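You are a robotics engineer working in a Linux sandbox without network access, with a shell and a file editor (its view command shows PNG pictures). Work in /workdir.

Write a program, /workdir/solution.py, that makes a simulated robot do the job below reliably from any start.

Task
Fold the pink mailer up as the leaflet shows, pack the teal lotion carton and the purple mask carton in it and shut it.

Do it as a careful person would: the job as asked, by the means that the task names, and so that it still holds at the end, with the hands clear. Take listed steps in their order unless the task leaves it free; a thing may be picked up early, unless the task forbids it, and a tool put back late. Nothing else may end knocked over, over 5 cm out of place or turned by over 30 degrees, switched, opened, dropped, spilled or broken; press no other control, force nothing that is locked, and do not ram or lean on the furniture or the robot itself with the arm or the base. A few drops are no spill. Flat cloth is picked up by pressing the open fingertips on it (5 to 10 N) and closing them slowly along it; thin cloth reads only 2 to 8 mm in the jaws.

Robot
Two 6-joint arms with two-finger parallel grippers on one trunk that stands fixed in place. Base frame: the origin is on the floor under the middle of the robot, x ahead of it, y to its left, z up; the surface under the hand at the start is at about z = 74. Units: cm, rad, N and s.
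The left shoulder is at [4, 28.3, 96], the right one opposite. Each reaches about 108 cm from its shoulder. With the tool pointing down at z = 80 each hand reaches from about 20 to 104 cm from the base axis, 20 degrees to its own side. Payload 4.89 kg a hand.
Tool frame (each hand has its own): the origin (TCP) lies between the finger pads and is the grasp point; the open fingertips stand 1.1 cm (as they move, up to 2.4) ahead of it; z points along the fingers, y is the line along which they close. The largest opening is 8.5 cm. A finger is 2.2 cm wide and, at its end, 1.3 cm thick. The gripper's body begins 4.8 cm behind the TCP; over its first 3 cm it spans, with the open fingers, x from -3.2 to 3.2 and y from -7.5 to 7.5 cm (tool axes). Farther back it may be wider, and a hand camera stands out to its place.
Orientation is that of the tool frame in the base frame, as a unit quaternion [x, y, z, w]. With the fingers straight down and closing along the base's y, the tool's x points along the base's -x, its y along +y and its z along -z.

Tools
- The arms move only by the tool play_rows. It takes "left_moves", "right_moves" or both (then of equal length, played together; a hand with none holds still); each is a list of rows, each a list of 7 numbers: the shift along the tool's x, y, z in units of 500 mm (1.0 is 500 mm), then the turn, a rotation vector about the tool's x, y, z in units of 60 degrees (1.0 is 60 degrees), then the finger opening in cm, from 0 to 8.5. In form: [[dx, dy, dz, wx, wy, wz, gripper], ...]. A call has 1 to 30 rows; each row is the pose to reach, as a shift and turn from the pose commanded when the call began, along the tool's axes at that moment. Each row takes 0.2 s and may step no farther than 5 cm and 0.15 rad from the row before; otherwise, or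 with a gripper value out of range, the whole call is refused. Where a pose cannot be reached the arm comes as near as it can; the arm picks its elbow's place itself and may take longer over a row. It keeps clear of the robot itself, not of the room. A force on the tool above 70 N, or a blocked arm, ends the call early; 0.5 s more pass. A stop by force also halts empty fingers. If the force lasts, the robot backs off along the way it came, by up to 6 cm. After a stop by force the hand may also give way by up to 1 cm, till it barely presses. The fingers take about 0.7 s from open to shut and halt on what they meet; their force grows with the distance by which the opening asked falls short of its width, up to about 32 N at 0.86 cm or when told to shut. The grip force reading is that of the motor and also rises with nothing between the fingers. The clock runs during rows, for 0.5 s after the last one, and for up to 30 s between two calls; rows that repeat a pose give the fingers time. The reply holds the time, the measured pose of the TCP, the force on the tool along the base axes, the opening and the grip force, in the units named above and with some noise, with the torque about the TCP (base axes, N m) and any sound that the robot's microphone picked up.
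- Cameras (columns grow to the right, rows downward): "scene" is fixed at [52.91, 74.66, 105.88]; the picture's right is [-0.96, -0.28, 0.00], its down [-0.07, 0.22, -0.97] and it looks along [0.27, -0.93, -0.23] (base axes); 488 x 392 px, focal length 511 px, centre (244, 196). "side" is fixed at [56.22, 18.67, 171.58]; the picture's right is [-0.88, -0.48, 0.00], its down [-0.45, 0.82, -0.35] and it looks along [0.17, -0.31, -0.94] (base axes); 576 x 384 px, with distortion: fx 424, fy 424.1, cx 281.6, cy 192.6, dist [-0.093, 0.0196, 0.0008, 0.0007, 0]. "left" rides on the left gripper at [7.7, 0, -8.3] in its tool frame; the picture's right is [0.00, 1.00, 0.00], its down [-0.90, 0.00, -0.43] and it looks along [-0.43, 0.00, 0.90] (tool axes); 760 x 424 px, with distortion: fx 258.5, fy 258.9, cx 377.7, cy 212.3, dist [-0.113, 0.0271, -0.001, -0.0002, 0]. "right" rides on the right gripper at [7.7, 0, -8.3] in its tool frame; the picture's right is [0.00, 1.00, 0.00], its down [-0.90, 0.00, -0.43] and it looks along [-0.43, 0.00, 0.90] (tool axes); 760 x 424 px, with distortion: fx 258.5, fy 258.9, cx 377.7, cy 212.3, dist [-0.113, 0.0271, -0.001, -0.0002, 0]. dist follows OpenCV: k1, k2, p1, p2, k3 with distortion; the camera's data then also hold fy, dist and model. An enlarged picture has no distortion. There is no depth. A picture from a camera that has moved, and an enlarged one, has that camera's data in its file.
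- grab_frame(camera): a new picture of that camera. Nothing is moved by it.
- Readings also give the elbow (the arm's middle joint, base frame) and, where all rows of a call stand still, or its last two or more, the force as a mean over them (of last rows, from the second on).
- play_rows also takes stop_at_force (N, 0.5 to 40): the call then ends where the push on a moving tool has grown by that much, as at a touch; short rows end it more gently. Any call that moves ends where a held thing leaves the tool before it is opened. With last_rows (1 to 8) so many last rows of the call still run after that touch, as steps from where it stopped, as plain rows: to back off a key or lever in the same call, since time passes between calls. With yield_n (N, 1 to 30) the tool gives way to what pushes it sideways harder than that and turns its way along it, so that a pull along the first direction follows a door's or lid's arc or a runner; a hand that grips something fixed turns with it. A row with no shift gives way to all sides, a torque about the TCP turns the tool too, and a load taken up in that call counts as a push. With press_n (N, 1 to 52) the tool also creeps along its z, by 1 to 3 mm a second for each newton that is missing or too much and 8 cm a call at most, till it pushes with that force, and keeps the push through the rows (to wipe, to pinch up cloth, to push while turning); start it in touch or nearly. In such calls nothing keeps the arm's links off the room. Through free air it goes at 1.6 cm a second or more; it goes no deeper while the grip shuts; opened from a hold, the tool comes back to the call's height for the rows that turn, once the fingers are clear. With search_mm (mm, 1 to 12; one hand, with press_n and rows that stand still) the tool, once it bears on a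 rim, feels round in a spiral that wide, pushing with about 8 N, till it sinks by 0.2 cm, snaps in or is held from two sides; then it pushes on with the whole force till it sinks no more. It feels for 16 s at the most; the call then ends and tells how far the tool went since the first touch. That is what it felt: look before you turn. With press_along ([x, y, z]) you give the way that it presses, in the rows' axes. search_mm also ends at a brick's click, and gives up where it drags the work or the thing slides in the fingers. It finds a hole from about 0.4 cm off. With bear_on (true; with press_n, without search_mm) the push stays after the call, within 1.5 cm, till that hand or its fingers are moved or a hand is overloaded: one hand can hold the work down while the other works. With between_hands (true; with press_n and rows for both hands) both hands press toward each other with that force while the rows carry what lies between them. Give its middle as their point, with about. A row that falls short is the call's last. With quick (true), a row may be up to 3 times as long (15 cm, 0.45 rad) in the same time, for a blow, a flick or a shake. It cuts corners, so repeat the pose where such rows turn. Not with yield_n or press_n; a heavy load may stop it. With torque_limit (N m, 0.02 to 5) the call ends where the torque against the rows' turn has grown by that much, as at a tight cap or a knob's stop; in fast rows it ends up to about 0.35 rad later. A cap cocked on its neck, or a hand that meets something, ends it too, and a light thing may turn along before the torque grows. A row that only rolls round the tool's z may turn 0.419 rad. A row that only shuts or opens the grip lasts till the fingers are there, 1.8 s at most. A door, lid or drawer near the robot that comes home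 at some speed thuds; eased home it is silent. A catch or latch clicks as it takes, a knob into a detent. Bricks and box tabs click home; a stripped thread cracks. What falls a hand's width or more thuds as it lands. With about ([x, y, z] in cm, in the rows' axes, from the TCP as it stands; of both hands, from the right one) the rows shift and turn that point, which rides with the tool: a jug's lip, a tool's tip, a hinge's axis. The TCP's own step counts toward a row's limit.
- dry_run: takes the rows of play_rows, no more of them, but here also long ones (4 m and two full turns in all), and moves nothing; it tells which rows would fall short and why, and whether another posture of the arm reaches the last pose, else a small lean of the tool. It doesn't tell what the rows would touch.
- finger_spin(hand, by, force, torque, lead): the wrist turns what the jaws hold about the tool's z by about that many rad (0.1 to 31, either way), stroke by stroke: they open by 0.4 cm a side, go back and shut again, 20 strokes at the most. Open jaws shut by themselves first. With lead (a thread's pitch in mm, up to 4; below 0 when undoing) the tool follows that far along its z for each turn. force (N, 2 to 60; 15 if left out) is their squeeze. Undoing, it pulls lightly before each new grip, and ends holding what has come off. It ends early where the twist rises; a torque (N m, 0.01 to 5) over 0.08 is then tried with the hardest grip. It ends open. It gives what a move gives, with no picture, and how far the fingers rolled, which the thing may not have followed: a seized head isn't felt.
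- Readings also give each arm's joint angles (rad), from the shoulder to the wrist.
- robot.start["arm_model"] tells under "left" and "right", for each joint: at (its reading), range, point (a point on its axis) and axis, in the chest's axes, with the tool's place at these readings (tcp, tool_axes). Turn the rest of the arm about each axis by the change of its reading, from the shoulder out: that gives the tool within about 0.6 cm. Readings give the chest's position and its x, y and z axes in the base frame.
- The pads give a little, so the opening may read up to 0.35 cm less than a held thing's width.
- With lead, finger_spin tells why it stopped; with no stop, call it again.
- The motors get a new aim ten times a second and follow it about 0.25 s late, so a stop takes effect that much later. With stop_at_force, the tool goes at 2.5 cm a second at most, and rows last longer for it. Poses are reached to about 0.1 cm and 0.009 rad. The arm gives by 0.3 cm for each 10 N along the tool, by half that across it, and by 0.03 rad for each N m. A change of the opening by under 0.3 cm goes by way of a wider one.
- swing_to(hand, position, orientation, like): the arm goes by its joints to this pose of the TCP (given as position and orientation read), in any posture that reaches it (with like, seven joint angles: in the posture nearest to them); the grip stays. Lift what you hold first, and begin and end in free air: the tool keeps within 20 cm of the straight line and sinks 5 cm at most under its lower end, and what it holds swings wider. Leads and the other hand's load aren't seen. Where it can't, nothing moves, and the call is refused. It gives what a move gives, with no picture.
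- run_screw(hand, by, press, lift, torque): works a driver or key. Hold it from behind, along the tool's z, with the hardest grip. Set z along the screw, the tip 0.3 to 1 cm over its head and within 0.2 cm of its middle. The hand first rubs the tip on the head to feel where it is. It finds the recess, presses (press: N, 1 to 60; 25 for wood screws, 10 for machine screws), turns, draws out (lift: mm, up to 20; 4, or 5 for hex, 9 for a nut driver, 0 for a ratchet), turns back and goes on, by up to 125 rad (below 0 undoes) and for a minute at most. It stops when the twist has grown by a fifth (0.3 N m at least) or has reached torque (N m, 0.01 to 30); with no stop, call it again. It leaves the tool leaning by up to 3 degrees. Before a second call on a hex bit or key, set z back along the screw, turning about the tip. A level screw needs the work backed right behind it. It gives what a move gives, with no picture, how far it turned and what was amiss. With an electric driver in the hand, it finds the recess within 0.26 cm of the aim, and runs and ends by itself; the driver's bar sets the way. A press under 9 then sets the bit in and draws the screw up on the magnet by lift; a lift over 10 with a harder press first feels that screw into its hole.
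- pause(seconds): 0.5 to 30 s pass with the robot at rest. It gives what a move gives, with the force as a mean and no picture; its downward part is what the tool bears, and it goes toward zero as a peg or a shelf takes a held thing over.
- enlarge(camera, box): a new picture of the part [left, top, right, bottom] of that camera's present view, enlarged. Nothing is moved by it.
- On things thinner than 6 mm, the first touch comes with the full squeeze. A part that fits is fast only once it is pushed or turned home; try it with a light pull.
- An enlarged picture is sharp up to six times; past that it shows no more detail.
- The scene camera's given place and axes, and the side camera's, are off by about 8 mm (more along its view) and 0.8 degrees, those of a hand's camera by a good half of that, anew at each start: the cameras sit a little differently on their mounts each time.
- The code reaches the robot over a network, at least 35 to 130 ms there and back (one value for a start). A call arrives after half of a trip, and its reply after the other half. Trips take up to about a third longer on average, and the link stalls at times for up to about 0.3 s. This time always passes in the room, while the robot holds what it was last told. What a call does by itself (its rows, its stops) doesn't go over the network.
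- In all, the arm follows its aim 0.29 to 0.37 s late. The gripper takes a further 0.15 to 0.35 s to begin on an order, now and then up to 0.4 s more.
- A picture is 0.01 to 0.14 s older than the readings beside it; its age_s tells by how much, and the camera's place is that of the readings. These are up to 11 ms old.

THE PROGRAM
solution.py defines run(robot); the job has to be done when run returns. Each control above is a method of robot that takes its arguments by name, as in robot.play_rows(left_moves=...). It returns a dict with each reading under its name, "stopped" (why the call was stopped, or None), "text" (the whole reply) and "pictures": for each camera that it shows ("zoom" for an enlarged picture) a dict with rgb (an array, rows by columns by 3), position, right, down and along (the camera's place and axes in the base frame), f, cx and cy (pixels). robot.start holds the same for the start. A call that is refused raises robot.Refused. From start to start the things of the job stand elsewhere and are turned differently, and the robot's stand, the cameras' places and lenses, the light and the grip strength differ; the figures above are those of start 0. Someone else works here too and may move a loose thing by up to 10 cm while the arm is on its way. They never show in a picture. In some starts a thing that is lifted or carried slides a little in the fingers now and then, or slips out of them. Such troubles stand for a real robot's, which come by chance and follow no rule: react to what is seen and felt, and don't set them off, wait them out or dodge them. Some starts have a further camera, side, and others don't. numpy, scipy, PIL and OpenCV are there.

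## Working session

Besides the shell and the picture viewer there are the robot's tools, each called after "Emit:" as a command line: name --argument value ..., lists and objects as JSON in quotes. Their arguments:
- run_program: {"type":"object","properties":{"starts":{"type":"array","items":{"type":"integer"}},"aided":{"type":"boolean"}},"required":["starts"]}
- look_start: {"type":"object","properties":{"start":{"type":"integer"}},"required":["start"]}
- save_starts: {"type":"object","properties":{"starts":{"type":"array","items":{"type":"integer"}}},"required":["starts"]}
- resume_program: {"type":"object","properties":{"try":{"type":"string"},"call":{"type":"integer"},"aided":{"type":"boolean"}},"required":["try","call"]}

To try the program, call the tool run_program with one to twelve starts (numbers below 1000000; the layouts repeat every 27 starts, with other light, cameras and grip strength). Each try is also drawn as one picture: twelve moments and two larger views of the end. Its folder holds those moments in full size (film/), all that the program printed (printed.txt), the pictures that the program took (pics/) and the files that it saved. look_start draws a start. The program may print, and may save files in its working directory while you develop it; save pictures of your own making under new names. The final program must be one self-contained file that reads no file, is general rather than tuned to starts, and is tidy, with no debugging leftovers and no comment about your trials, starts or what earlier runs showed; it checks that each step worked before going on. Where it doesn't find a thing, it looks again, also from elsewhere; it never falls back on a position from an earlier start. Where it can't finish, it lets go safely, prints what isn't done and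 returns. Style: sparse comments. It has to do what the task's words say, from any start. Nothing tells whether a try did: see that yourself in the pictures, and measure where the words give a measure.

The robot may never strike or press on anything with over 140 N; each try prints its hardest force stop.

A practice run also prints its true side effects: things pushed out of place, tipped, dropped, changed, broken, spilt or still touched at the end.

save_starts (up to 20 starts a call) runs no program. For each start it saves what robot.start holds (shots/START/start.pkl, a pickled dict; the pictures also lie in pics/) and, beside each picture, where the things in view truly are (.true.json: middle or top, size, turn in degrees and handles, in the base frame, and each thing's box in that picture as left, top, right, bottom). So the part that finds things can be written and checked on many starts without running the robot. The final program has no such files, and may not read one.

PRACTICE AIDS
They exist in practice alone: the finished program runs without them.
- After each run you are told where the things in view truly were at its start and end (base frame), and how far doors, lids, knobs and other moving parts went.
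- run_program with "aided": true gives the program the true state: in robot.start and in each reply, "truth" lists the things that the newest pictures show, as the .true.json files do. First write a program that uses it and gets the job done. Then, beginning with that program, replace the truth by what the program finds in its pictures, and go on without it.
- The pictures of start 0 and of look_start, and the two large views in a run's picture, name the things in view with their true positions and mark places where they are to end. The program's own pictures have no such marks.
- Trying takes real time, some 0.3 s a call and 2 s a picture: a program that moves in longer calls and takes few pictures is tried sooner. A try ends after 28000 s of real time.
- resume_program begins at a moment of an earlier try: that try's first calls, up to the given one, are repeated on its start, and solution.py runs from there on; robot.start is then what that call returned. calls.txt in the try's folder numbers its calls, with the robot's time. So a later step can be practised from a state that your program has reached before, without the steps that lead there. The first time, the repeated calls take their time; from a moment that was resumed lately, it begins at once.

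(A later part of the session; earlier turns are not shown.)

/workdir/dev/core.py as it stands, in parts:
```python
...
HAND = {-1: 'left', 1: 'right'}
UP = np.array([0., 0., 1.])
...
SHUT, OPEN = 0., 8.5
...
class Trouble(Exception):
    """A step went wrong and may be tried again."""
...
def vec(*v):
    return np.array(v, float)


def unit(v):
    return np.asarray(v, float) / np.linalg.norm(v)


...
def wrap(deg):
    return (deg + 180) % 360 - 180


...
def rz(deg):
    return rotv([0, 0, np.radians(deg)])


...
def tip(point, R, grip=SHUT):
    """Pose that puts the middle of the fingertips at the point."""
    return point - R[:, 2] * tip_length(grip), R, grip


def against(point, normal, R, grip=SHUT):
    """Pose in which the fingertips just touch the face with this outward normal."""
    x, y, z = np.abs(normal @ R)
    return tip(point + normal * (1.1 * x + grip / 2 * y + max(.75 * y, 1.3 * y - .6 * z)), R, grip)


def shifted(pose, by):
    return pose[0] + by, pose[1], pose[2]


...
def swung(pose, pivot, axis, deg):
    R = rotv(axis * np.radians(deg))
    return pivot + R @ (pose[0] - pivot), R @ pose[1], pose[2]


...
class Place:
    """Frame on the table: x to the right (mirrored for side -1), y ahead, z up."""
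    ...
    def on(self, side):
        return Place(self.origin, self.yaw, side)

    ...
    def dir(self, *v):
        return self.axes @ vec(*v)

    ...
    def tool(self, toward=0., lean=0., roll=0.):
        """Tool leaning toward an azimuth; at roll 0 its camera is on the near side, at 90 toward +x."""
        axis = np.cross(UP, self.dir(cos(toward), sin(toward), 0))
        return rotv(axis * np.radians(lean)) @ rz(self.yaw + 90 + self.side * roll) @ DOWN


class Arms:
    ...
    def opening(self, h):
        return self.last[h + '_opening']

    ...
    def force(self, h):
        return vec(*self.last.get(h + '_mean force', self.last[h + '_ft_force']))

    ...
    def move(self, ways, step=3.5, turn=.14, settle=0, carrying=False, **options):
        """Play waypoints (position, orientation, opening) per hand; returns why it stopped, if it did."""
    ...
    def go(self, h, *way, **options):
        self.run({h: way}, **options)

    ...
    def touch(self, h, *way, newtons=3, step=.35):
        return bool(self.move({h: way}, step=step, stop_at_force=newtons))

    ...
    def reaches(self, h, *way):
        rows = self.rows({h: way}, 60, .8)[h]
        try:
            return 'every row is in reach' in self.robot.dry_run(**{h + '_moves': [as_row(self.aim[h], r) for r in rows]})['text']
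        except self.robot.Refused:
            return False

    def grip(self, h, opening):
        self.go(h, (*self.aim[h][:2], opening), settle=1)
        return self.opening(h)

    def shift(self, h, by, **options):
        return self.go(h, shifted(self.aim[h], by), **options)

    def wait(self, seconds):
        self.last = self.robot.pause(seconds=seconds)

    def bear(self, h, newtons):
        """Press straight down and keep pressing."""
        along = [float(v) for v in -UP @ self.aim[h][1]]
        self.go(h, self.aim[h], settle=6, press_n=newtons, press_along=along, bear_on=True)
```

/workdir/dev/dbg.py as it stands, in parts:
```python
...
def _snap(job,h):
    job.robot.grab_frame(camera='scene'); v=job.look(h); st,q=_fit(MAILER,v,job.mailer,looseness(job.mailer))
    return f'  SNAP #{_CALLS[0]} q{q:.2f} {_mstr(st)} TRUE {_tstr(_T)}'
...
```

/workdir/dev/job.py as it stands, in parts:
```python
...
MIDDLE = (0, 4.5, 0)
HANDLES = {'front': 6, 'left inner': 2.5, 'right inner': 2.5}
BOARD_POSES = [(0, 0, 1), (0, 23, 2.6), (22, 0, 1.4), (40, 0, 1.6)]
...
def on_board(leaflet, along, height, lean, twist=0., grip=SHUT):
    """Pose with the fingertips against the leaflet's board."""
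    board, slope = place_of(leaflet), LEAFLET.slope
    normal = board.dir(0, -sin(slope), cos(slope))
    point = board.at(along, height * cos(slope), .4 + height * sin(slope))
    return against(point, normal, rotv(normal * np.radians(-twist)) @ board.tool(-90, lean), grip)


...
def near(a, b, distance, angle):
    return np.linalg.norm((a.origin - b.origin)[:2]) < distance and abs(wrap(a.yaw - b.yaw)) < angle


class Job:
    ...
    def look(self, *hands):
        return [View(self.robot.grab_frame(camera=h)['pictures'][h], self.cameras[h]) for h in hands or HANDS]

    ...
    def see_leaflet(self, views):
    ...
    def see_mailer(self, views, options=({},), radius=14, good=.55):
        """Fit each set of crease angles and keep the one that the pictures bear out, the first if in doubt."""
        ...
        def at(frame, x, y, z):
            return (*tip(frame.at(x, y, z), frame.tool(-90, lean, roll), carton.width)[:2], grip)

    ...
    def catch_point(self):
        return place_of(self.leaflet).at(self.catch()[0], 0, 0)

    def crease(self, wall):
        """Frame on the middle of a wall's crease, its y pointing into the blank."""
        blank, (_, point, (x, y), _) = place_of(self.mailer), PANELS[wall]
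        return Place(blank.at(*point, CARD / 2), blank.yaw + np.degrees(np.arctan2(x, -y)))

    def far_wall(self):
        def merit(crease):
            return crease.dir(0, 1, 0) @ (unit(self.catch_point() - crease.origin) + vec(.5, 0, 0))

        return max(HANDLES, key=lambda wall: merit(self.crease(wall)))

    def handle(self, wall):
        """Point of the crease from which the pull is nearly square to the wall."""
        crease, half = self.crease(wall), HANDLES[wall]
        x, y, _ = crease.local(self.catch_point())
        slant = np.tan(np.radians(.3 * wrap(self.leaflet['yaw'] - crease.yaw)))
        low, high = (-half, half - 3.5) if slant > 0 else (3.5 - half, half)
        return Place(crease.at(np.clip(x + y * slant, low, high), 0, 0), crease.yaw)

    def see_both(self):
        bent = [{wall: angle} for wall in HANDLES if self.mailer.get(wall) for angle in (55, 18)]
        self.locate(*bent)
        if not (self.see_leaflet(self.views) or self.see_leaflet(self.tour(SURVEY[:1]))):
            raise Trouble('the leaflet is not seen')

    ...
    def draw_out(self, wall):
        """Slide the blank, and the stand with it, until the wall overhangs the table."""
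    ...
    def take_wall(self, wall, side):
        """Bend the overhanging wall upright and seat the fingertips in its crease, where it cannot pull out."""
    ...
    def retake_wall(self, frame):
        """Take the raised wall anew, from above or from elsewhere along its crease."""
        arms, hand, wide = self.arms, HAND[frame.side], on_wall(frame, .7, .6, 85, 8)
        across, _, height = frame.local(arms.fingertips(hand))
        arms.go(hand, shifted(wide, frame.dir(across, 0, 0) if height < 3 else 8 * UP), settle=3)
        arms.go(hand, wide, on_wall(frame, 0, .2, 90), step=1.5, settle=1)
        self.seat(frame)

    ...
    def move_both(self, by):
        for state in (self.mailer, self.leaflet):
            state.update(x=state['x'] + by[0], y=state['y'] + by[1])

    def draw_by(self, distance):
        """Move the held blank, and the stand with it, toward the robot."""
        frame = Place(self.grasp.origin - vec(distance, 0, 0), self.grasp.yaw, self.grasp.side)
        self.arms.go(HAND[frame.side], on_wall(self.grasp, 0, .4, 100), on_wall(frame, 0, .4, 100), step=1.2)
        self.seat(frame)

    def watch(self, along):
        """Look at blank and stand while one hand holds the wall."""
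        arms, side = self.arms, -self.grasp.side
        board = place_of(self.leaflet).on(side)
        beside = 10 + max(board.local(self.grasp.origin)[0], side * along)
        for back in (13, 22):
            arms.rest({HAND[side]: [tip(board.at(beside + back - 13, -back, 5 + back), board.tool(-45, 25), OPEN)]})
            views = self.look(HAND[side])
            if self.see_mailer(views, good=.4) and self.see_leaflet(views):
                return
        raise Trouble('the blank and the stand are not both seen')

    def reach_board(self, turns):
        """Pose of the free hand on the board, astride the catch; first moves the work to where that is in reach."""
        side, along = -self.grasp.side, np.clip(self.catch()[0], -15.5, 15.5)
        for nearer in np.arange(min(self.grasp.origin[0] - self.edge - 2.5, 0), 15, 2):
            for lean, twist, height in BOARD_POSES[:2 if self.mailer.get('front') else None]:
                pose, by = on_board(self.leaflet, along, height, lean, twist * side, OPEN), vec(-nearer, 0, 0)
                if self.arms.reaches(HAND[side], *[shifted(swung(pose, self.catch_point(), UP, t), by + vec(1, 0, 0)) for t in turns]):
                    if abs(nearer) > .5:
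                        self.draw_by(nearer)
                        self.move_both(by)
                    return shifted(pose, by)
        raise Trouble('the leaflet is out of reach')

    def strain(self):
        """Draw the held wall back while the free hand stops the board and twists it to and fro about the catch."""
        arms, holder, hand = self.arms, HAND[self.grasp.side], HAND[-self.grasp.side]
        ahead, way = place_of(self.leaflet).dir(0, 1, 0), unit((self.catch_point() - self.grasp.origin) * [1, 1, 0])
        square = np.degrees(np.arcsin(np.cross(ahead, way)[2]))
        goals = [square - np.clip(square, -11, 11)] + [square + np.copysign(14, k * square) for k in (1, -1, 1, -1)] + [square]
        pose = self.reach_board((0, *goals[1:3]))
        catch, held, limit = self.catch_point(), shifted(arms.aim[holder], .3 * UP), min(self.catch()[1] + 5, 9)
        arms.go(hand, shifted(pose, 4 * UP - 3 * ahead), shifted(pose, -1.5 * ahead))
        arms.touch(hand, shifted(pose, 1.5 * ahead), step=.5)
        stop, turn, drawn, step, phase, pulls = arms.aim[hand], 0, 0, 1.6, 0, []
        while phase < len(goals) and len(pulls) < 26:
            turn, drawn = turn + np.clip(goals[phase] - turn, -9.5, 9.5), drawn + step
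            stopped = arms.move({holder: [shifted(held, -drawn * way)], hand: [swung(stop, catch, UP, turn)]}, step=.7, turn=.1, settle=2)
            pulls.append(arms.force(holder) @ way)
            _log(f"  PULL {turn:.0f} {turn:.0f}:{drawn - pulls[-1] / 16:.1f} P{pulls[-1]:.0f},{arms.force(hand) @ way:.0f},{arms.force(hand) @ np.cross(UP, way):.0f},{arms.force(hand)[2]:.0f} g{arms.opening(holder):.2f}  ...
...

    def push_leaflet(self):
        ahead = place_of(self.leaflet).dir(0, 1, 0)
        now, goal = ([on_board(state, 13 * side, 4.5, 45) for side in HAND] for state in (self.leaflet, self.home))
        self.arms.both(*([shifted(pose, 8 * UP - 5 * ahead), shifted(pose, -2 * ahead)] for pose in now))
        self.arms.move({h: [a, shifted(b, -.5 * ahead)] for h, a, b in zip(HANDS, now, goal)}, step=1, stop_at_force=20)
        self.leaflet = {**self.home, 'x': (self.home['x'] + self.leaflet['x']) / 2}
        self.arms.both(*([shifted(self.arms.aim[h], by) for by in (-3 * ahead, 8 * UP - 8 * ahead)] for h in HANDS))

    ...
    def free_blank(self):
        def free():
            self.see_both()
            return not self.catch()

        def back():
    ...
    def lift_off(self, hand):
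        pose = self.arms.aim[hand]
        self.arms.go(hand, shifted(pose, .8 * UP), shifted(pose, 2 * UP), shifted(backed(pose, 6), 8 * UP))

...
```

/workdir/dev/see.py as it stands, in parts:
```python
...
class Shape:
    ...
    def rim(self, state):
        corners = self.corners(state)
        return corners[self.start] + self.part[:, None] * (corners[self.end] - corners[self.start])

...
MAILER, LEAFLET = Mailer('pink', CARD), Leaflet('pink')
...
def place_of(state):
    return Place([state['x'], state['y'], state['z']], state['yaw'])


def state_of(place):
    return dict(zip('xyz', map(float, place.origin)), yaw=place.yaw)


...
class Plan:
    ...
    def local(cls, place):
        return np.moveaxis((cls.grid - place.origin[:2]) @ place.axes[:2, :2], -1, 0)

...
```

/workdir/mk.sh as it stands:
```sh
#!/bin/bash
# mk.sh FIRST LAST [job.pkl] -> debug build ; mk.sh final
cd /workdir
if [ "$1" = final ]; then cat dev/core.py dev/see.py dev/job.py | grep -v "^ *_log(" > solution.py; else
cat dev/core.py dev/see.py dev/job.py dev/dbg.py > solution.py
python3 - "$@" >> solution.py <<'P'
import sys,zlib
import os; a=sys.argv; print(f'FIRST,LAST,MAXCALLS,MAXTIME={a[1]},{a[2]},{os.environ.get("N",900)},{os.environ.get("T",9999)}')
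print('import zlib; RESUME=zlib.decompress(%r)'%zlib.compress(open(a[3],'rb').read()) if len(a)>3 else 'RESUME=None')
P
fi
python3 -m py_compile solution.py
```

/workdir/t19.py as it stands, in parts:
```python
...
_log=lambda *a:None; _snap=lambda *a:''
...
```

View /workdir/runs/064_start4/film.png

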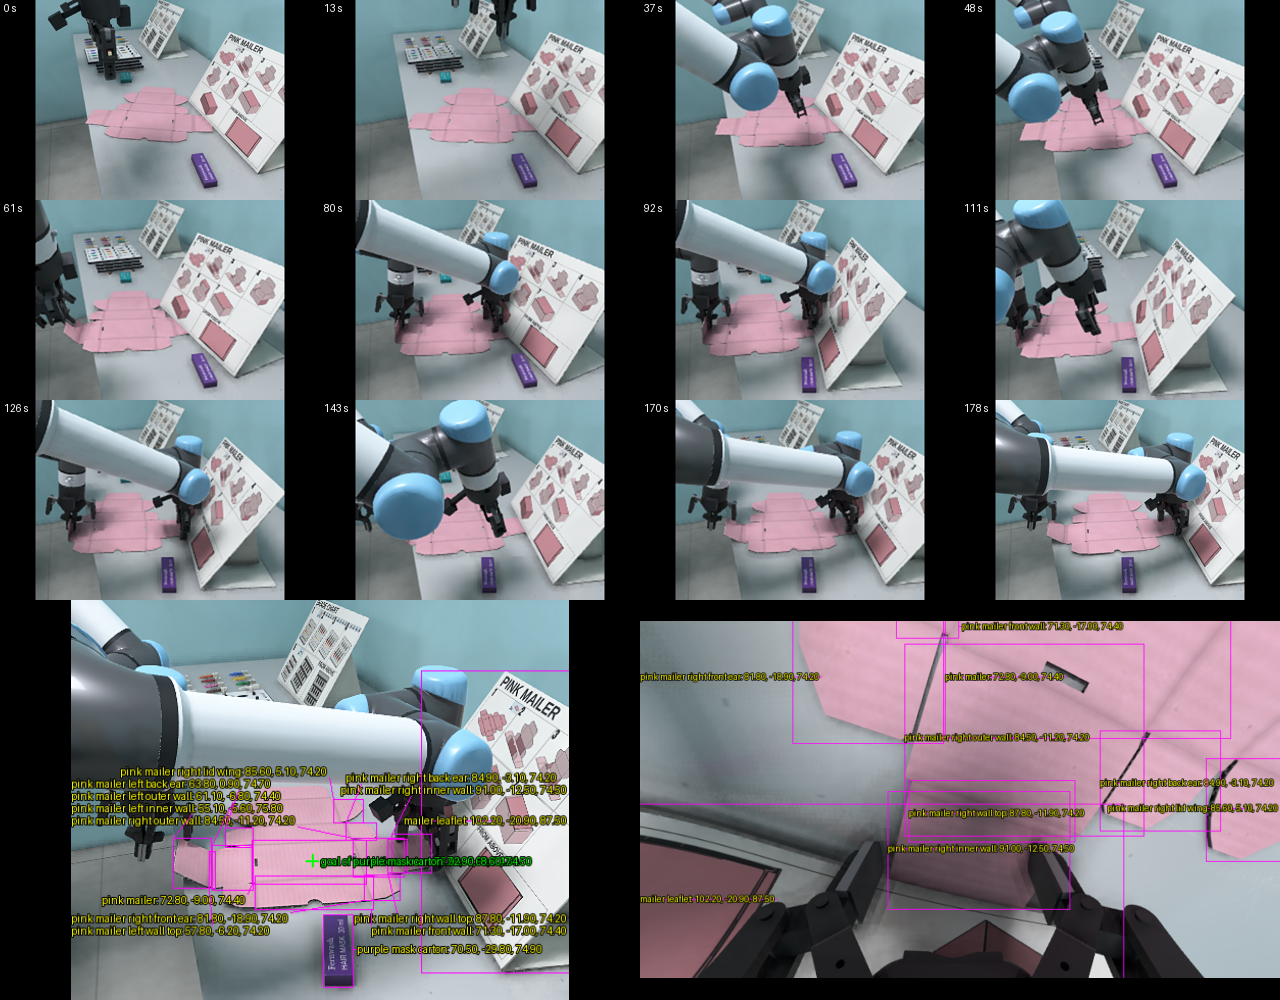

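```bash
cd /workdir; for d in runs/049_*; do echo == $d; grep -E "TUG|PULL|PRINT" $d/log.txt | cut -c1-330 | head -4; done
```

```text
== runs/049_start0
  TUG d=-12.5 B=[76.56 11.05 74.  ] n=[0.29 0.96 0.  ] s=-16.0 u=[0.98 0.18 0.  ] pusher=left
  PULL 0.8z-0.0/14,23/-0 2.1z0.0/19,23/6 3.6z0.0/23,23/13 4.3z0.1/26,23/16 5.1z0.1/28,23/19 5.9z0.1/29,22/19 6.6z0.1/29,24/20 7.9z0.2/12,24/13 8.7z0.2/12,24/7 9.5z0.1/12,24/5
  TUG d=-13.4 B=[72.56 10.21 74.  ] n=[0.27 0.96 0.  ] s=-16.0 u=[0.98 0.2  0.  ] pusher=left
  PULL 0.9z0.0/15,24/-0 2.4z0.0/17,24/8 3.0z0.1/23,23/12 3.7z0.1/26,23/16 4.4z0.1/30,23/20 5.7z0.2/13,25/13 6.4z0.2/13,24/5
== runs/049_start14
  TUG d=4.0 B=[88.75  2.25 74.  ] n=[ 0.86 -0.51  0.  ] s=6.0 u=[0.92 0.4  0.  ] pusher=left
  PULL 0.9z0.0/13,23/0 2.3z0.0/20,24/7 2.9z0.0/26,23/12 3.8z0.0/25,23/14 4.6z0.0/25,23/13 5.4z0.0/27,24/14 6.1z0.0/26,23/17 6.9z0.0/27,23/16 7.6z0.0/31,22/20 8.4z0.0/33,22/23 8.9z0.0/41,21/29 9.5z0.0/50,20/39 10.0z0.0/58,20/48 10.7z0.0/64,19/56
  TUG d=5.2 B=[83.89 -1.97 74.  ] n=[ 0.7  -0.72  0.  ] s=8.0 u=[1.   0.08 0.  ] pusher=right
PRINT slide the blank to the edge: a move was stopped: out of reach
== runs/049_start17
== runs/049_start22
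  TUG d=-13.7 B=[85.01 15.49 74.  ] n=[0.42 0.91 0.  ] s=-20.0 u=[1.   0.08 0.  ] pusher=left
  PULL 0.8z0.0/14,24/-0 2.3z-0.0/13,23/0 3.8z0.0/14,23/-0 5.3z0.0/13,23/0 6.8z0.0/13,23/-0 8.4z-0.0/12,23/0 9.9z0.0/13,23/-0 11.3z0.0/14,24/0 12.8z-0.0/14,24/0 14.4z0.0/13,23/-0
  TUG d=-14.0 B=[85.16  9.03 74.  ] n=[0.26 0.96 0.  ] s=-20.0 u=[0.97 0.26 0.  ] pusher=left
  PULL 0.9z0.0/14,24/-0 2.4z0.0/13,23/0 3.7z0.0/20,23/6 4.3z0.0/28,23/14 4.8z0.0/37,21/25 5.3z0.0/48,21/36 5.9z0.2/57,19/47!
```

```bash
cd /workdir; for r in 057_start13 058_start17 058_start18 062_start17; do echo == $r; grep -E "PULL|LEAF|PRINT" runs/$r/log.txt | cut -c1-420 | head -9; done; ls -d runs/057* runs/058* | tr '\n' ' '
```

```text
== 057_start13
  LEAF True [0.86] [97.28 9.89] -90.0  [16.1  5.1]
  LEAF True [0.9] [84.94 5.60] -101.8  [16.1  5.4]
  LEAF True [0.89] [73.59 5.01] -105.5  [16.2  5.3]
  LEAF True [0.88] [73.73 3.38] -104.4  [16.   4.5]
== 058_start17
  LEAF True [0.87] [95.20 -0.26] -102.6  [-12.7   7.8]
  LEAF True [0.9] [85.38 0.63] -99.6  [-12.7   7.7]
  LEAF True [0.89] [81.90 1.28] -98.0  [-12.6   7.7]
  LEAF True [0.8] [87.50 2.02] -97.8  [-12.5   7.7]
  LEAF True [0.8] [84.34 1.40] -97.2  [-12.7   6. ]
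  LEAF True [0.78] [83.45 -0.94] -100.6  None
  LEAF True [0.87] [83.45 -0.99] -100.5  [-12.8  -0.3]
== 058_start18
  LEAF True [0.89] [98.67 -3.22] -87.8  [16.3  2.4]
  LEAF True [0.93] [89.41 -2.91] -86.4  [15.9  2.4]
  LEAF True [0.88] [87.79 -2.66] -86.7  [16.5  2.6]
  LEAF True [0.83] [87.89 -2.92] -86.8  [16.9  3.1]
  LEAF True [0.83] [86.10 -1.69] -85.5  [16.5  2.5]
  LEAF True [0.83] [84.23 -0.51] -82.7  [16.3  2.5]
  LEAF True [0.81] [82.52 0.93] -81.8  [16.5  2.6]
== 062_start17
  LEAF True [0.88] [95.20 -0.27] -102.6  [-14.3   7.8]
  LEAF True [0.89] [95.20 -0.36] -102.6  [-14.5   7.6]
  LEAF True [0.89] [95.19 -0.41] -102.5  [-14.5   7.7]
  LEAF True [0.9] [82.38 3.04] -88.4  [-14.4   7.7]
  LEAF True [0.81] [84.13 4.13] -87.7  [-14.4   7.7]
  PULL 0 0.1 P24,3,7 g0.31 M-0.2 A0 
  PULL 3 0.5 P32,-1,9 g0.31 M0.4 A-1 
  PULL -13 0.2 P50,15,15 g0.44 M-1.6 A-1 
  PULL 3 0.8 P41,-3,12 g0.35 M-0.1 A-2 
runs/057_start0 runs/057_start13 runs/057_start14 runs/057_start17 runs/057_start18 runs/057_start22 runs/057_start4 runs/058_start0 runs/058_start13 runs/058_start14 runs/058_start17 runs/058_start18 runs/058_start23 runs/058_start4 
```

```bash
cd /workdir; grep -vE "SEE|TRUE" runs/057_start13/log.txt | awk 'NR>28' | cut -c1-128 | awk 'NR%3==0' | head -32; echo; grep -vE "SEE|TRUE" runs/058_start17/log.txt | grep -E "lF\[-?[ 0-9]{2,3}\.|rF\[-?[ 0-9]{2,3}\." | cut -c1-120 | awk 'NR>25 && NR%4==0' | head -22
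```

```text
#31 t64 pinch:1101 l[51.9 10.9 78.1] lF[ 1. -1. 11.]g0.36 rF[ 0. -0.  0.]g0.01 | [52.0, -0.7, 74.1] -140 t0 F=47 B=1   
#34 t71 _pull:1556 l[55.8  8.5 76.7] lF[ 2. -2.  8.]g1.00 rF[-0.  0. -0.]g0.01 | [53.4, -0.7, 74.2] -140 t0 F=80 B=2 L=-2 ro=-1 
#36 t78 _pull:1559 l[55.9  8.2 76.9] lF[2. 1. 0.]g0.29 rF[-0.  0. -1.]g0.01 | [52.9, -0.3, 74.2] -141 t0 F=99 B=2 L=-2 ro=-1   
#38 t83 _pull:1567 r[ 69.7 -12.1  78.3] lF[ 1. -0.  1.]g0.33 rF[-0.  0.  0.]g0.01 | [53.3, -0.4, 74.2] -140 t0 F=98 B=2 L=-2 T=1
#40 t85 _pull:1575 l[55.5  8.7 77.2] lF[ 8. -9.  1.]g0.33 rF[-6.  6.  4.]g0.01 | [52.8, 0.2, 74.3] -140 t1 F=96 B=2 L=-1 T=1 lfe
#43 t93 _pull:1577  lF[ 19. -23.   0.]g0.51 rF[-17.  18.   8.]g0.01 | [52.3, 0.8, 74.4] -139 t1 F=92 B=1 T=1   
#46 t100 _pull:1575 l[54.7  9.7 77.4] lF[ 19. -23.   0.]g0.58 rF[-19.  19.   9.]g0.01 | [52.3, 1.0, 74.4] -139 t1 F=91 B=1 T=1 l
#49 t115 _pull:1577  lF[ 19. -23.   0.]g0.62 rF[-19.  19.  10.]g0.01 | [52.2, 1.1, 74.4] -139 t1 F=90 B=1 T=1 lfe=-2   
#52 t136 _pull:1575 l[54.3 10.  77.4] lF[ 20. -24.   0.]g0.47 rF[-20.  20.  11.]g0.01 | [52.0, 1.3, 74.6] -138 t2 F=92 B=2 T=1 l
#55 t199 _pull:1577  lF[ 19. -23.   1.]g0.39 rF[-21.  21.  13.]g0.01 | [51.4, 1.7, 74.5] -136 t2 F=94 B=2 T=1 lfe=4   
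#58 t234 _pull:1575 l[53.4 11.3 77.3] lF[ 20. -23.   0.]g0.33 rF[-22.  18.  13.]g0.01 | [51.0, 2.0, 74.6] -135 t2 F=94 B=2 T=1 l
#61 t260 _pull:1577  lF[ 20. -22.   1.]g0.36 rF[-21.  17.  13.]g0.01 | [50.5, 2.5, 74.5] -133 t1 F=95 B=2 T=1 lfe=7   
#64 t280 _pull:1575 l[48.6 16.9 76.8] lF[ 1. -0.  1.]g0.28 rF[-0. -0.  0.]g0.01 | [45.0, 7.9, 74.2] -141 t0 F=99 B=2 L=-2 T=1   
#67 t286 _pull:1588 l[55.6  8.3 76.9] r[ 75.6 -19.4  78.3] lF[ 1.  1. -0.]g0.31 rF[ 1. -0. -1.]g0.01 | [52.3, -0.9, 74.1] -139 t
  NOTE released 52.0,-141 F58
#72 t305 _pull:1596  lF[-1.  2. 15.]g7.93 rF[-0.  0. -0.]g0.01 | [51.7, -0.5, 74.1] -141 t0    
#74 t308 _pull:1598 l[55.7  8.3 86.8] lF[ 0.  1. -0.]g7.57 rF[0. 0. 1.]g0.01 | [51.7, -0.5, 74.1] -141 t1 F=16   
  NOTE after 51.6,-141 

#49 t98 strain:992 r[64.  12.6 77.6] lF[-46.  -1.  10.]g8.56 rF[49.  2. -1.]g0.62 | [68.7, 14.9, 74.7] -77 t2 F=88 B=1 T
#53 t128 strain:992 r[63.6 12.6 77.6] lF[-48.  -3.  11.]g8.56 rF[49.  3. -1.]g0.69 | [68.4, 14.7, 74.6] -77 t2 F=88   
#57 t182 strain:992 r[63.2 12.6 77.7] lF[-48.  -3.  11.]g8.56 rF[50.  4. -1.]g0.71 | [68.0, 14.7, 74.6] -77 t2 F=87   
#61 t236 strain:992 r[62.7 12.6 77.7] lF[-48.  -3.  11.]g8.56 rF[50.  4. -1.]g0.71 | [67.5, 14.6, 74.6] -77 t1 F=88 T=1 
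#65 t290 strain:992 r[62.1 12.6 77.7] lF[-49.  -5.  11.]g8.56 rF[50.  6.  0.]g0.71 | [66.9, 14.6, 74.8] -77 t1 F=88 L=-3
#73 t302 set_stop:982 l[84.4 14.5 78.6] lF[ 0.  1. -0.]g8.53 rF[1. 1. 5.]g0.29 | [65.0, 14.7, 74.3] -76 t2 F=102 L=-5 T=
#77 t310 strain:992 r[60.3  7.8 77.5] lF[-30.  -5.   8.]g8.59 rF[34.  8.  1.]g0.31 | [63.8, 14.2, 74.8] -77 t1 F=96 L=-5
#81 t319 strain:992 r[59.7  7.6 77.7] lF[-45.  -8.  10.]g8.66 rF[47. 12.  2.]g0.31 | [63.3, 14.0, 75.0] -78 t0 F=95 L=-5
#85 t331 strain:992 r[57.4  7.  77.5] lF[-44.  -8.  13.]g8.64 rF[48. 10. -1.]g0.31 | [61.0, 13.5, 74.6] -78 t2 F=93 B=1 
#89 t348 strain:992 r[57.   6.9 77.5] lF[-46.  -9.  13.]g8.70 rF[48. 10. -1.]g0.38 | [60.6, 13.3, 74.7] -78 t2 F=93 B=1 
#94 t379 strain:992 r[50.4  5.6 76.8] lF[0. 0. 0.]g8.51 rF[ 0. -0.  1.]g0.28 | [53.9, 11.4, 74.2] -77 t0 F=98 T=1   
```

```bash
cd /workdir; cp dev/job.py dev/job_v63.py; python3 - <<'E'
s=open('dev/job.py').read()
a=s.index('    def watch(self, along):'); b=s.index('    def push_leaflet(self):')
new='''    def watch(self, along):
        """Look at blank and stand while one hand holds the wall."""
        arms, side = self.arms, -self.grasp.side
        board = place_of(self.leaflet).on(side)
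        beside = 13 + max(board.local(self.grasp.origin)[0], side * along)
        for back in (13, 22):
            pose = tip(board.at(beside + back - 13, -back, 5 + back), board.tool(-35, 28), OPEN)
            if arms.move({HAND[side]: [pose]}, settle=2):
                arms.wait(.5)
            arms.aim[HAND[side]] = (*arms.pose(HAND[side]), OPEN)
            views = self.look(HAND[side])
            if self.see_mailer(views, good=.4) and self.see_leaflet(views):
                return
        raise Trouble('the blank and the stand are not both seen')

    def reach_board(self, turns):
        """Pose of the free hand on the board, astride the catch; first moves the work to where that is in reach."""
        side, along = -self.grasp.side, np.clip(self.catch()[0], -15.5, 15.5)
        for nearer in np.arange(min(self.grasp.origin[0] - self.edge - 2.5, 0), 15, 2):
            for lean, twist, height in BOARD_POSES[1::-1] if self.mailer.get('front') else BOARD_POSES:
                pose, by = on_board(self.leaflet, along, height, lean, twist * side, OPEN), vec(-nearer, 0, 0)
                if self.arms.reaches(HAND[side], *[shifted(swung(pose, self.catch_point(), UP, t), by + vec(1, 0, 0)) for t in turns]):
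                    if abs(nearer) > .5:
                        self.draw_by(nearer)
                        self.move_both(by)
                    return shifted(pose, by)
        raise Trouble('the leaflet is out of reach')

    def strain(self, patience=0, twists=(14, -14, 14, -14, 0), rams=()):
        """Draw the held wall back while the free hand stops the board and twists it to and fro; tells if the blank came away."""
        arms, holder, hand = self.arms, HAND[self.grasp.side], HAND[-self.grasp.side]
        ahead, way = place_of(self.leaflet).dir(0, 1, 0), unit((self.catch_point() - self.grasp.origin) * [1, 1, 0])
        square = np.degrees(np.arcsin(np.cross(ahead, way)[2]))
        goals = [square - np.clip(square, -11, 11)] + [square + k * np.sign(square) for k in twists]
        if rams: goals[0] = 0
        pose = self.reach_board((0, *goals[1:3]))
        catch, held, limit = self.catch_point(), shifted(arms.aim[holder], .3 * UP), min(self.catch()[1] + 5, 9) + 3 * bool(rams)
        arms.go(hand, shifted(pose, 6 * UP - ahead), shifted(pose, -1.2 * ahead))
        arms.touch(hand, shifted(pose, 1.5 * ahead), step=.5)
        stop, turn, drawn, step, phase, pulls, free = arms.aim[hand], 0, 0, 1.6, 0, [], False
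        while phase < len(goals) and len(pulls) < 26:
            turn, drawn = turn + np.clip(goals[phase] - turn, -9.5, 9.5), drawn + step
            there = abs(goals[phase] - turn) < .1
            if there and phase in rams:
                stopped = arms.move({holder: [shifted(held, -(drawn + rams[phase]) * way), shifted(held, -drawn * way)], hand: [swung(stop, catch, UP, turn)] * 2}, step=5, turn=.149, settle=2)
            else:
                stopped = arms.move({holder: [shifted(held, -drawn * way)], hand: [swung(stop, catch, UP, turn)]}, step=.7, turn=.1, settle=2)
            pulls.append(arms.force(holder) @ way)
            _log(f"  PULL {turn:.0f} {turn:.0f}:{drawn - pulls[-1] / 16:.1f} P{pulls[-1]:.0f},{arms.force(hand) @ way:.0f},{arms.force(hand) @ np.cross(UP, way):.0f},{arms.force(hand)[2]:.0f} g{arms.opening(holder):.2f} M{arms.last[hand + '_moment'][2]:.1f} A{arms.force(holder)[2]:.0f}", stopped or '')
            if (stopped or arms.opening(holder) > .7) and not (rams and phase in rams):
                self.strength = np.clip(pulls[-1], self.strength - 8, self.strength - 2).clip(32)
            if stopped or not .1 < arms.opening(holder) < 1.3:
                break
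            free = len(pulls) > 2 and max(pulls[-2:]) < 5
            if free or drawn > limit:
                break
            wanted = min(self.strength, 44 + 5 * phase + 12 * bool(rams))
            if phase and not rams and abs(arms.last[hand + '_moment'][2]) > .036 * pulls[-1] > .9:
                goals[phase], there = turn, True
            if there and (phase or pulls[-1] > wanted - 6 or len(pulls) > 6):
                phase += 1
                if patience and pulls[-1] > 20:
                    arms.wait(patience)
            step = np.clip((wanted - arms.force(holder) @ way) / 16, -.6, 1.1)
        _log(_snap(self, holder))
        by, ahead = (max(arms.force(holder) @ way, 0) / 16 * way + arms.aim[holder][0] - held[0]) * [1, 1, 0], rz(turn) @ ahead
        arms.go(holder, shifted(held, by), step=1)
        arms.go(hand, shifted(arms.aim[hand], -1.2 * ahead), shifted(arms.aim[hand], 7 * UP - ahead), step=2)
        self.grasp = Place(self.grasp.origin + by, self.grasp.yaw, self.grasp.side)
        self.mailer.update(state_of(Place(place_of(self.mailer).origin + by, self.mailer['yaw'])))
        self.leaflet.update(state_of(Place(catch + rz(turn * .6) @ (place_of(self.leaflet).origin - catch), self.leaflet['yaw'] + turn * .6)))
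        return free

    def pull_free(self):
        """One hand holds the blank by the wall opposite the catch while the other works the stand off it."""
        arms, wall = self.arms, next((wall for wall in HANDLES if self.mailer.get(wall)), self.far_wall())
        raised = self.mailer.get(wall, 0) > 35
        if not raised:
            self.draw_out(wall)
        if not self.catch():
            return
        along, depths = self.catch()[0], []
        side = 1 if .8 * place_of(self.leaflet).at(along, -14, 0)[1] > self.handle(wall).origin[1] else -1
        if raised:
            self.retake_wall(self.handle(wall).on(side))
            self.mailer[wall] = 100
        else:
            self.take_wall(wall, side)
        while True:
            self.watch(along)
            _log('  NOTE held', HAND[side], 't', round(arms.last['time']), self.grasp.origin[:2].round(), self.crease(wall).local(self.grasp.origin)[:2].round(1), 'skew', round(wrap(self.leaflet['yaw'] - self.crease(wall).yaw)), self.catch() and self.crease(wall).local(self.catch_point())[:2].round(1), 'str', round(self.strength))
            if not self.catch() or len(depths) > 5 and self.catch()[1] > depths[-5] - .4:
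                break
            along, depth = self.catch()
            depths.append(depth)
            if not near(self.handle(wall), self.grasp, 2, 7) or not .15 < arms.opening(HAND[side]) < .6:
                self.retake_wall(self.handle(wall).on(side))
                _log('  NOTE regrip')
            if wall == 'front':
                self.strain(20 if len(depths) > 1 and depth > depths[-2] - 2 else 0)
            elif len(depths) == 2:
                self.strain(0, (-12, -29, -14, -30, -14, -30, -14, -30), {4: 1.5, 6: 2.5, 8: 3.2})
            elif len(depths) > 3 or len(depths) > 2 and depth < .3:
                break
            else:
                self.strain(0, (0, 5, -5, 0) if len(depths) > 2 else (14, -14, 14, -14, 0))
        if self.catch() and wall != 'front':
            self.draw_by(self.catch_point()[0] - 89)
            self.move_both(vec(89 - self.catch_point()[0], 0, 0))
        elif self.grasp.origin[0] < self.edge + 1:
            self.set_down()
        arms.grip(HAND[side], 8)
        arms.shift(HAND[side], 12 * UP)
        if self.catch() and wall != 'front':
            self.see_both()
            self.slip_off()
            raise SystemExit('slipped')

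    def set_down(self):
        """Bring the held blank back over the table, as far as the stand leaves room, and always far enough to lie there."""
        x, y, _ = place_of(self.leaflet).local(MAILER.rim(self.mailer)).T
        room = 30 if self.catch() else -y[np.abs(x) < LEAFLET.width / 2 + 3].max(initial=-30) - 3.5
        by = max(min(self.edge + 2.5 - self.grasp.origin[0], room), self.edge + 4 - place_of(self.mailer).at(*MIDDLE)[0], 0)
        self.draw_by(-by)
        self.mailer['x'] += by

    def slip_off(self):
        """A side wall's tab hooks behind the board: a fingertip stops the wall's edge while the stand is pushed along it."""
        arms, blank = self.arms, place_of(self.mailer)
        wall = blank.on(1 if blank.local(self.catch_point())[0] > 0 else -1)
        side = 1 if place_of(self.leaflet).local(wall.at(21.5, 0, 0))[0] > 0 else -1
        frame, pusher, holder = place_of(self.leaflet).on(side), HAND[side], HAND[-side]
        x, y, _ = frame.local(MAILER.rim(self.mailer)).T
        edge, tab = x[(np.abs(y + 1.8) < 1.3) & (np.abs(x - frame.local(wall.at(21.5, 0, 0))[0]) < 9)].min(), frame.local(wall.at(21.5, 0, 0))[0]
        stops = [against(frame.at(edge - 2, -1.6, 0), UP, frame.tool(-90, lean, -90)) for lean in (12, 25, 40)]
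        stop = next((pose for pose in stops if arms.reaches(holder, shifted(pose, 9 * UP), pose)), stops[-1])
        ends = [against(frame.at(21, .7, 1.6), frame.dir(1, 0, 0), frame.tool(toward, 45)) for toward in (-15, -45)]
        end = next((pose for pose in ends if arms.reaches(pusher, shifted(pose, frame.dir(3, 0, 9)), pose, shifted(pose, frame.dir(tab - 24, 0, 0)))), ends[-1])
        arms.go(pusher, shifted(end, frame.dir(4, -6, 9)), shifted(end, frame.dir(3, 0, 0)))
        arms.go(holder, shifted(stop, frame.dir(0, -3, 9)), shifted(stop, 1 * UP), settle=1)
        arms.bear(holder, 22)
        way, gone, step, push = frame.dir(-1, 0, 0), 0, 1.5, 0
        _log('  NOTE slip side', side, 'tab', round(tab, 1), 'edge', round(edge, 1), 'skew', round(wrap(frame.yaw - blank.yaw)) % 180, self.catch())
        for _ in range(45):
            gone += step
            stopped = arms.move({pusher: [shifted(end, gone * way)]}, step=.5, settle=2)
            push = -arms.force(pusher) @ way
            _log(f"  PULL 0 0:{gone - push / 22:.1f} P{push:.0f},{arms.force(holder) @ way:.0f},{arms.force(pusher) @ frame.dir(0, 1, 0):.0f},{arms.force(pusher)[2]:.0f} z{arms.pose(holder)[0][2] - stop[0][2]:.2f} A{arms.force(holder)[2]:.0f} {arms.force(holder) @ frame.dir(0, 1, 0):.0f}", stopped or '')
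            if stopped or gone - push / 22 > 24.5 - tab:
                break
            step = np.clip((54 - push) / 22, -.5, 1.2)
            if step < .15:
                arms.wait(4)
        _log(_snap(self, holder))
        arms.go(pusher, shifted(arms.aim[pusher], -3 * way), shifted(arms.aim[pusher], frame.dir(8, -4, 10)), step=2)
        self.lift_off(holder)
        self.leaflet.update(state_of(Place(frame.origin + (gone - push / 22) * way, frame.yaw)))
        self.see_both()
        _log('  NOTE slipped', self.catch())

'''
s=s[:a]+new+s[b:]
s=s.replace('''        def free():
            self.see_both()
            return not self.catch()
''','''        def free():
            self.see_both()
            return not self.catch(.3 if self.mailer.get('front') else -.5)
''')
open('dev/job.py','w').write(s)
E
grep -n "self.room\|def rim" dev/job.py dev/see.py; sed -n '/def rim/,/^$/p' dev/see.py; cat t19.py | head -30; N=300 T=330 ./mk.sh 0 1 && python3 t19.py 2>&1 | tail -5 | cut -c1-200
```

```text
dev/see.py:46:    def rim(self, state):
    def rim(self, state):
        corners = self.corners(state)
        return corners[self.start] + self.part[:, None] * (corners[self.end] - corners[self.start])

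__name__='x'; exec(open('mock.py').read())
L=pickle.load(open('leaflets.pkl','rb'))
_log=lambda *a:None; _snap=lambda *a:''
class M(Mock):
    def play_rows(s,**k):
        r=super().play_rows(**k); r['time']=s.t; return r
for s in (0,14,18):
    T=things(s); m=T['pink mailer']; r=M(s); j=Job(r); j.edge=layout(s)[0]
    j.mailer=dict(x=m['centre'][0],y=m['centre'][1],z=74,yaw=m['yaw']); j.leaflet=dict(L[s],z=74); j.home=dict(j.leaflet)
    j.spot=Place([j.edge+7.6,0,74],-90); j.reversed=Place([72.5,0,74],90); j.clutter=Plan.x<0
    j.cartons={c:dict(x=T[c.name]['centre'][0],y=T[c.name]['centre'][1],z=74,yaw=T[c.name]['yaw']) for c in (TEAL,PURPLE)}
    Job.see_mailer=lambda j,v,o=({},),radius=0,good=0: j.mailer.update(o[-1] if j.mailer.get('_f') else o[0]) or True
    Job.see_carton=lambda *a: True; Job.look=lambda j,*h:[None]; Job.see_leaflet=lambda *a:True
    fl=Job.flatten
    j.flatten=lambda w:(fl(j,w),j.mailer.update(_f=1))
    j.free_blank(); print(s,r.t,j.mailer,j.leaflet)
    j.free_blank(); print(s,r.t,j.mailer,j.leaflet)
    ~~~~~~~~~~~~^^
  File "<string>", line 654, in free_blank
  File "<string>", line 205, in persist
x.Defeat: could not flatten the blank
```

```bash
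cd /workdir; sed -e 's/for s in (0,14,18)/for s in (4,14,18)/' -e 's/    j.free_blank(); print.*/    j.mailer.update({j.far_wall(): 40}); j.move_both(vec(89-j.catch_point()[0],0,0)); j.slip_off(); print(s,r.t)\n    try: j.pull_free()\n    except (SystemExit,Trouble) as e: print(repr(e),r.t)/' t19.py > t24.py; python3 t24.py 2>&1 | tail -12 | cut -c1-200
```

```text
4 45.600000000000016
Traceback (most recent call last):
  File "/workdir/t24.py", line 17, in <module>
    try: j.pull_free()
         ~~~~~~~~~~~^^
  File "<string>", line 530, in pull_free
  File "<string>", line 371, in far_wall
  File "<string>", line 371, in <lambda>
  File "<string>", line 369, in merit
  File "<string>", line 360, in catch_point
TypeError: 'NoneType' object is not subscriptable
```

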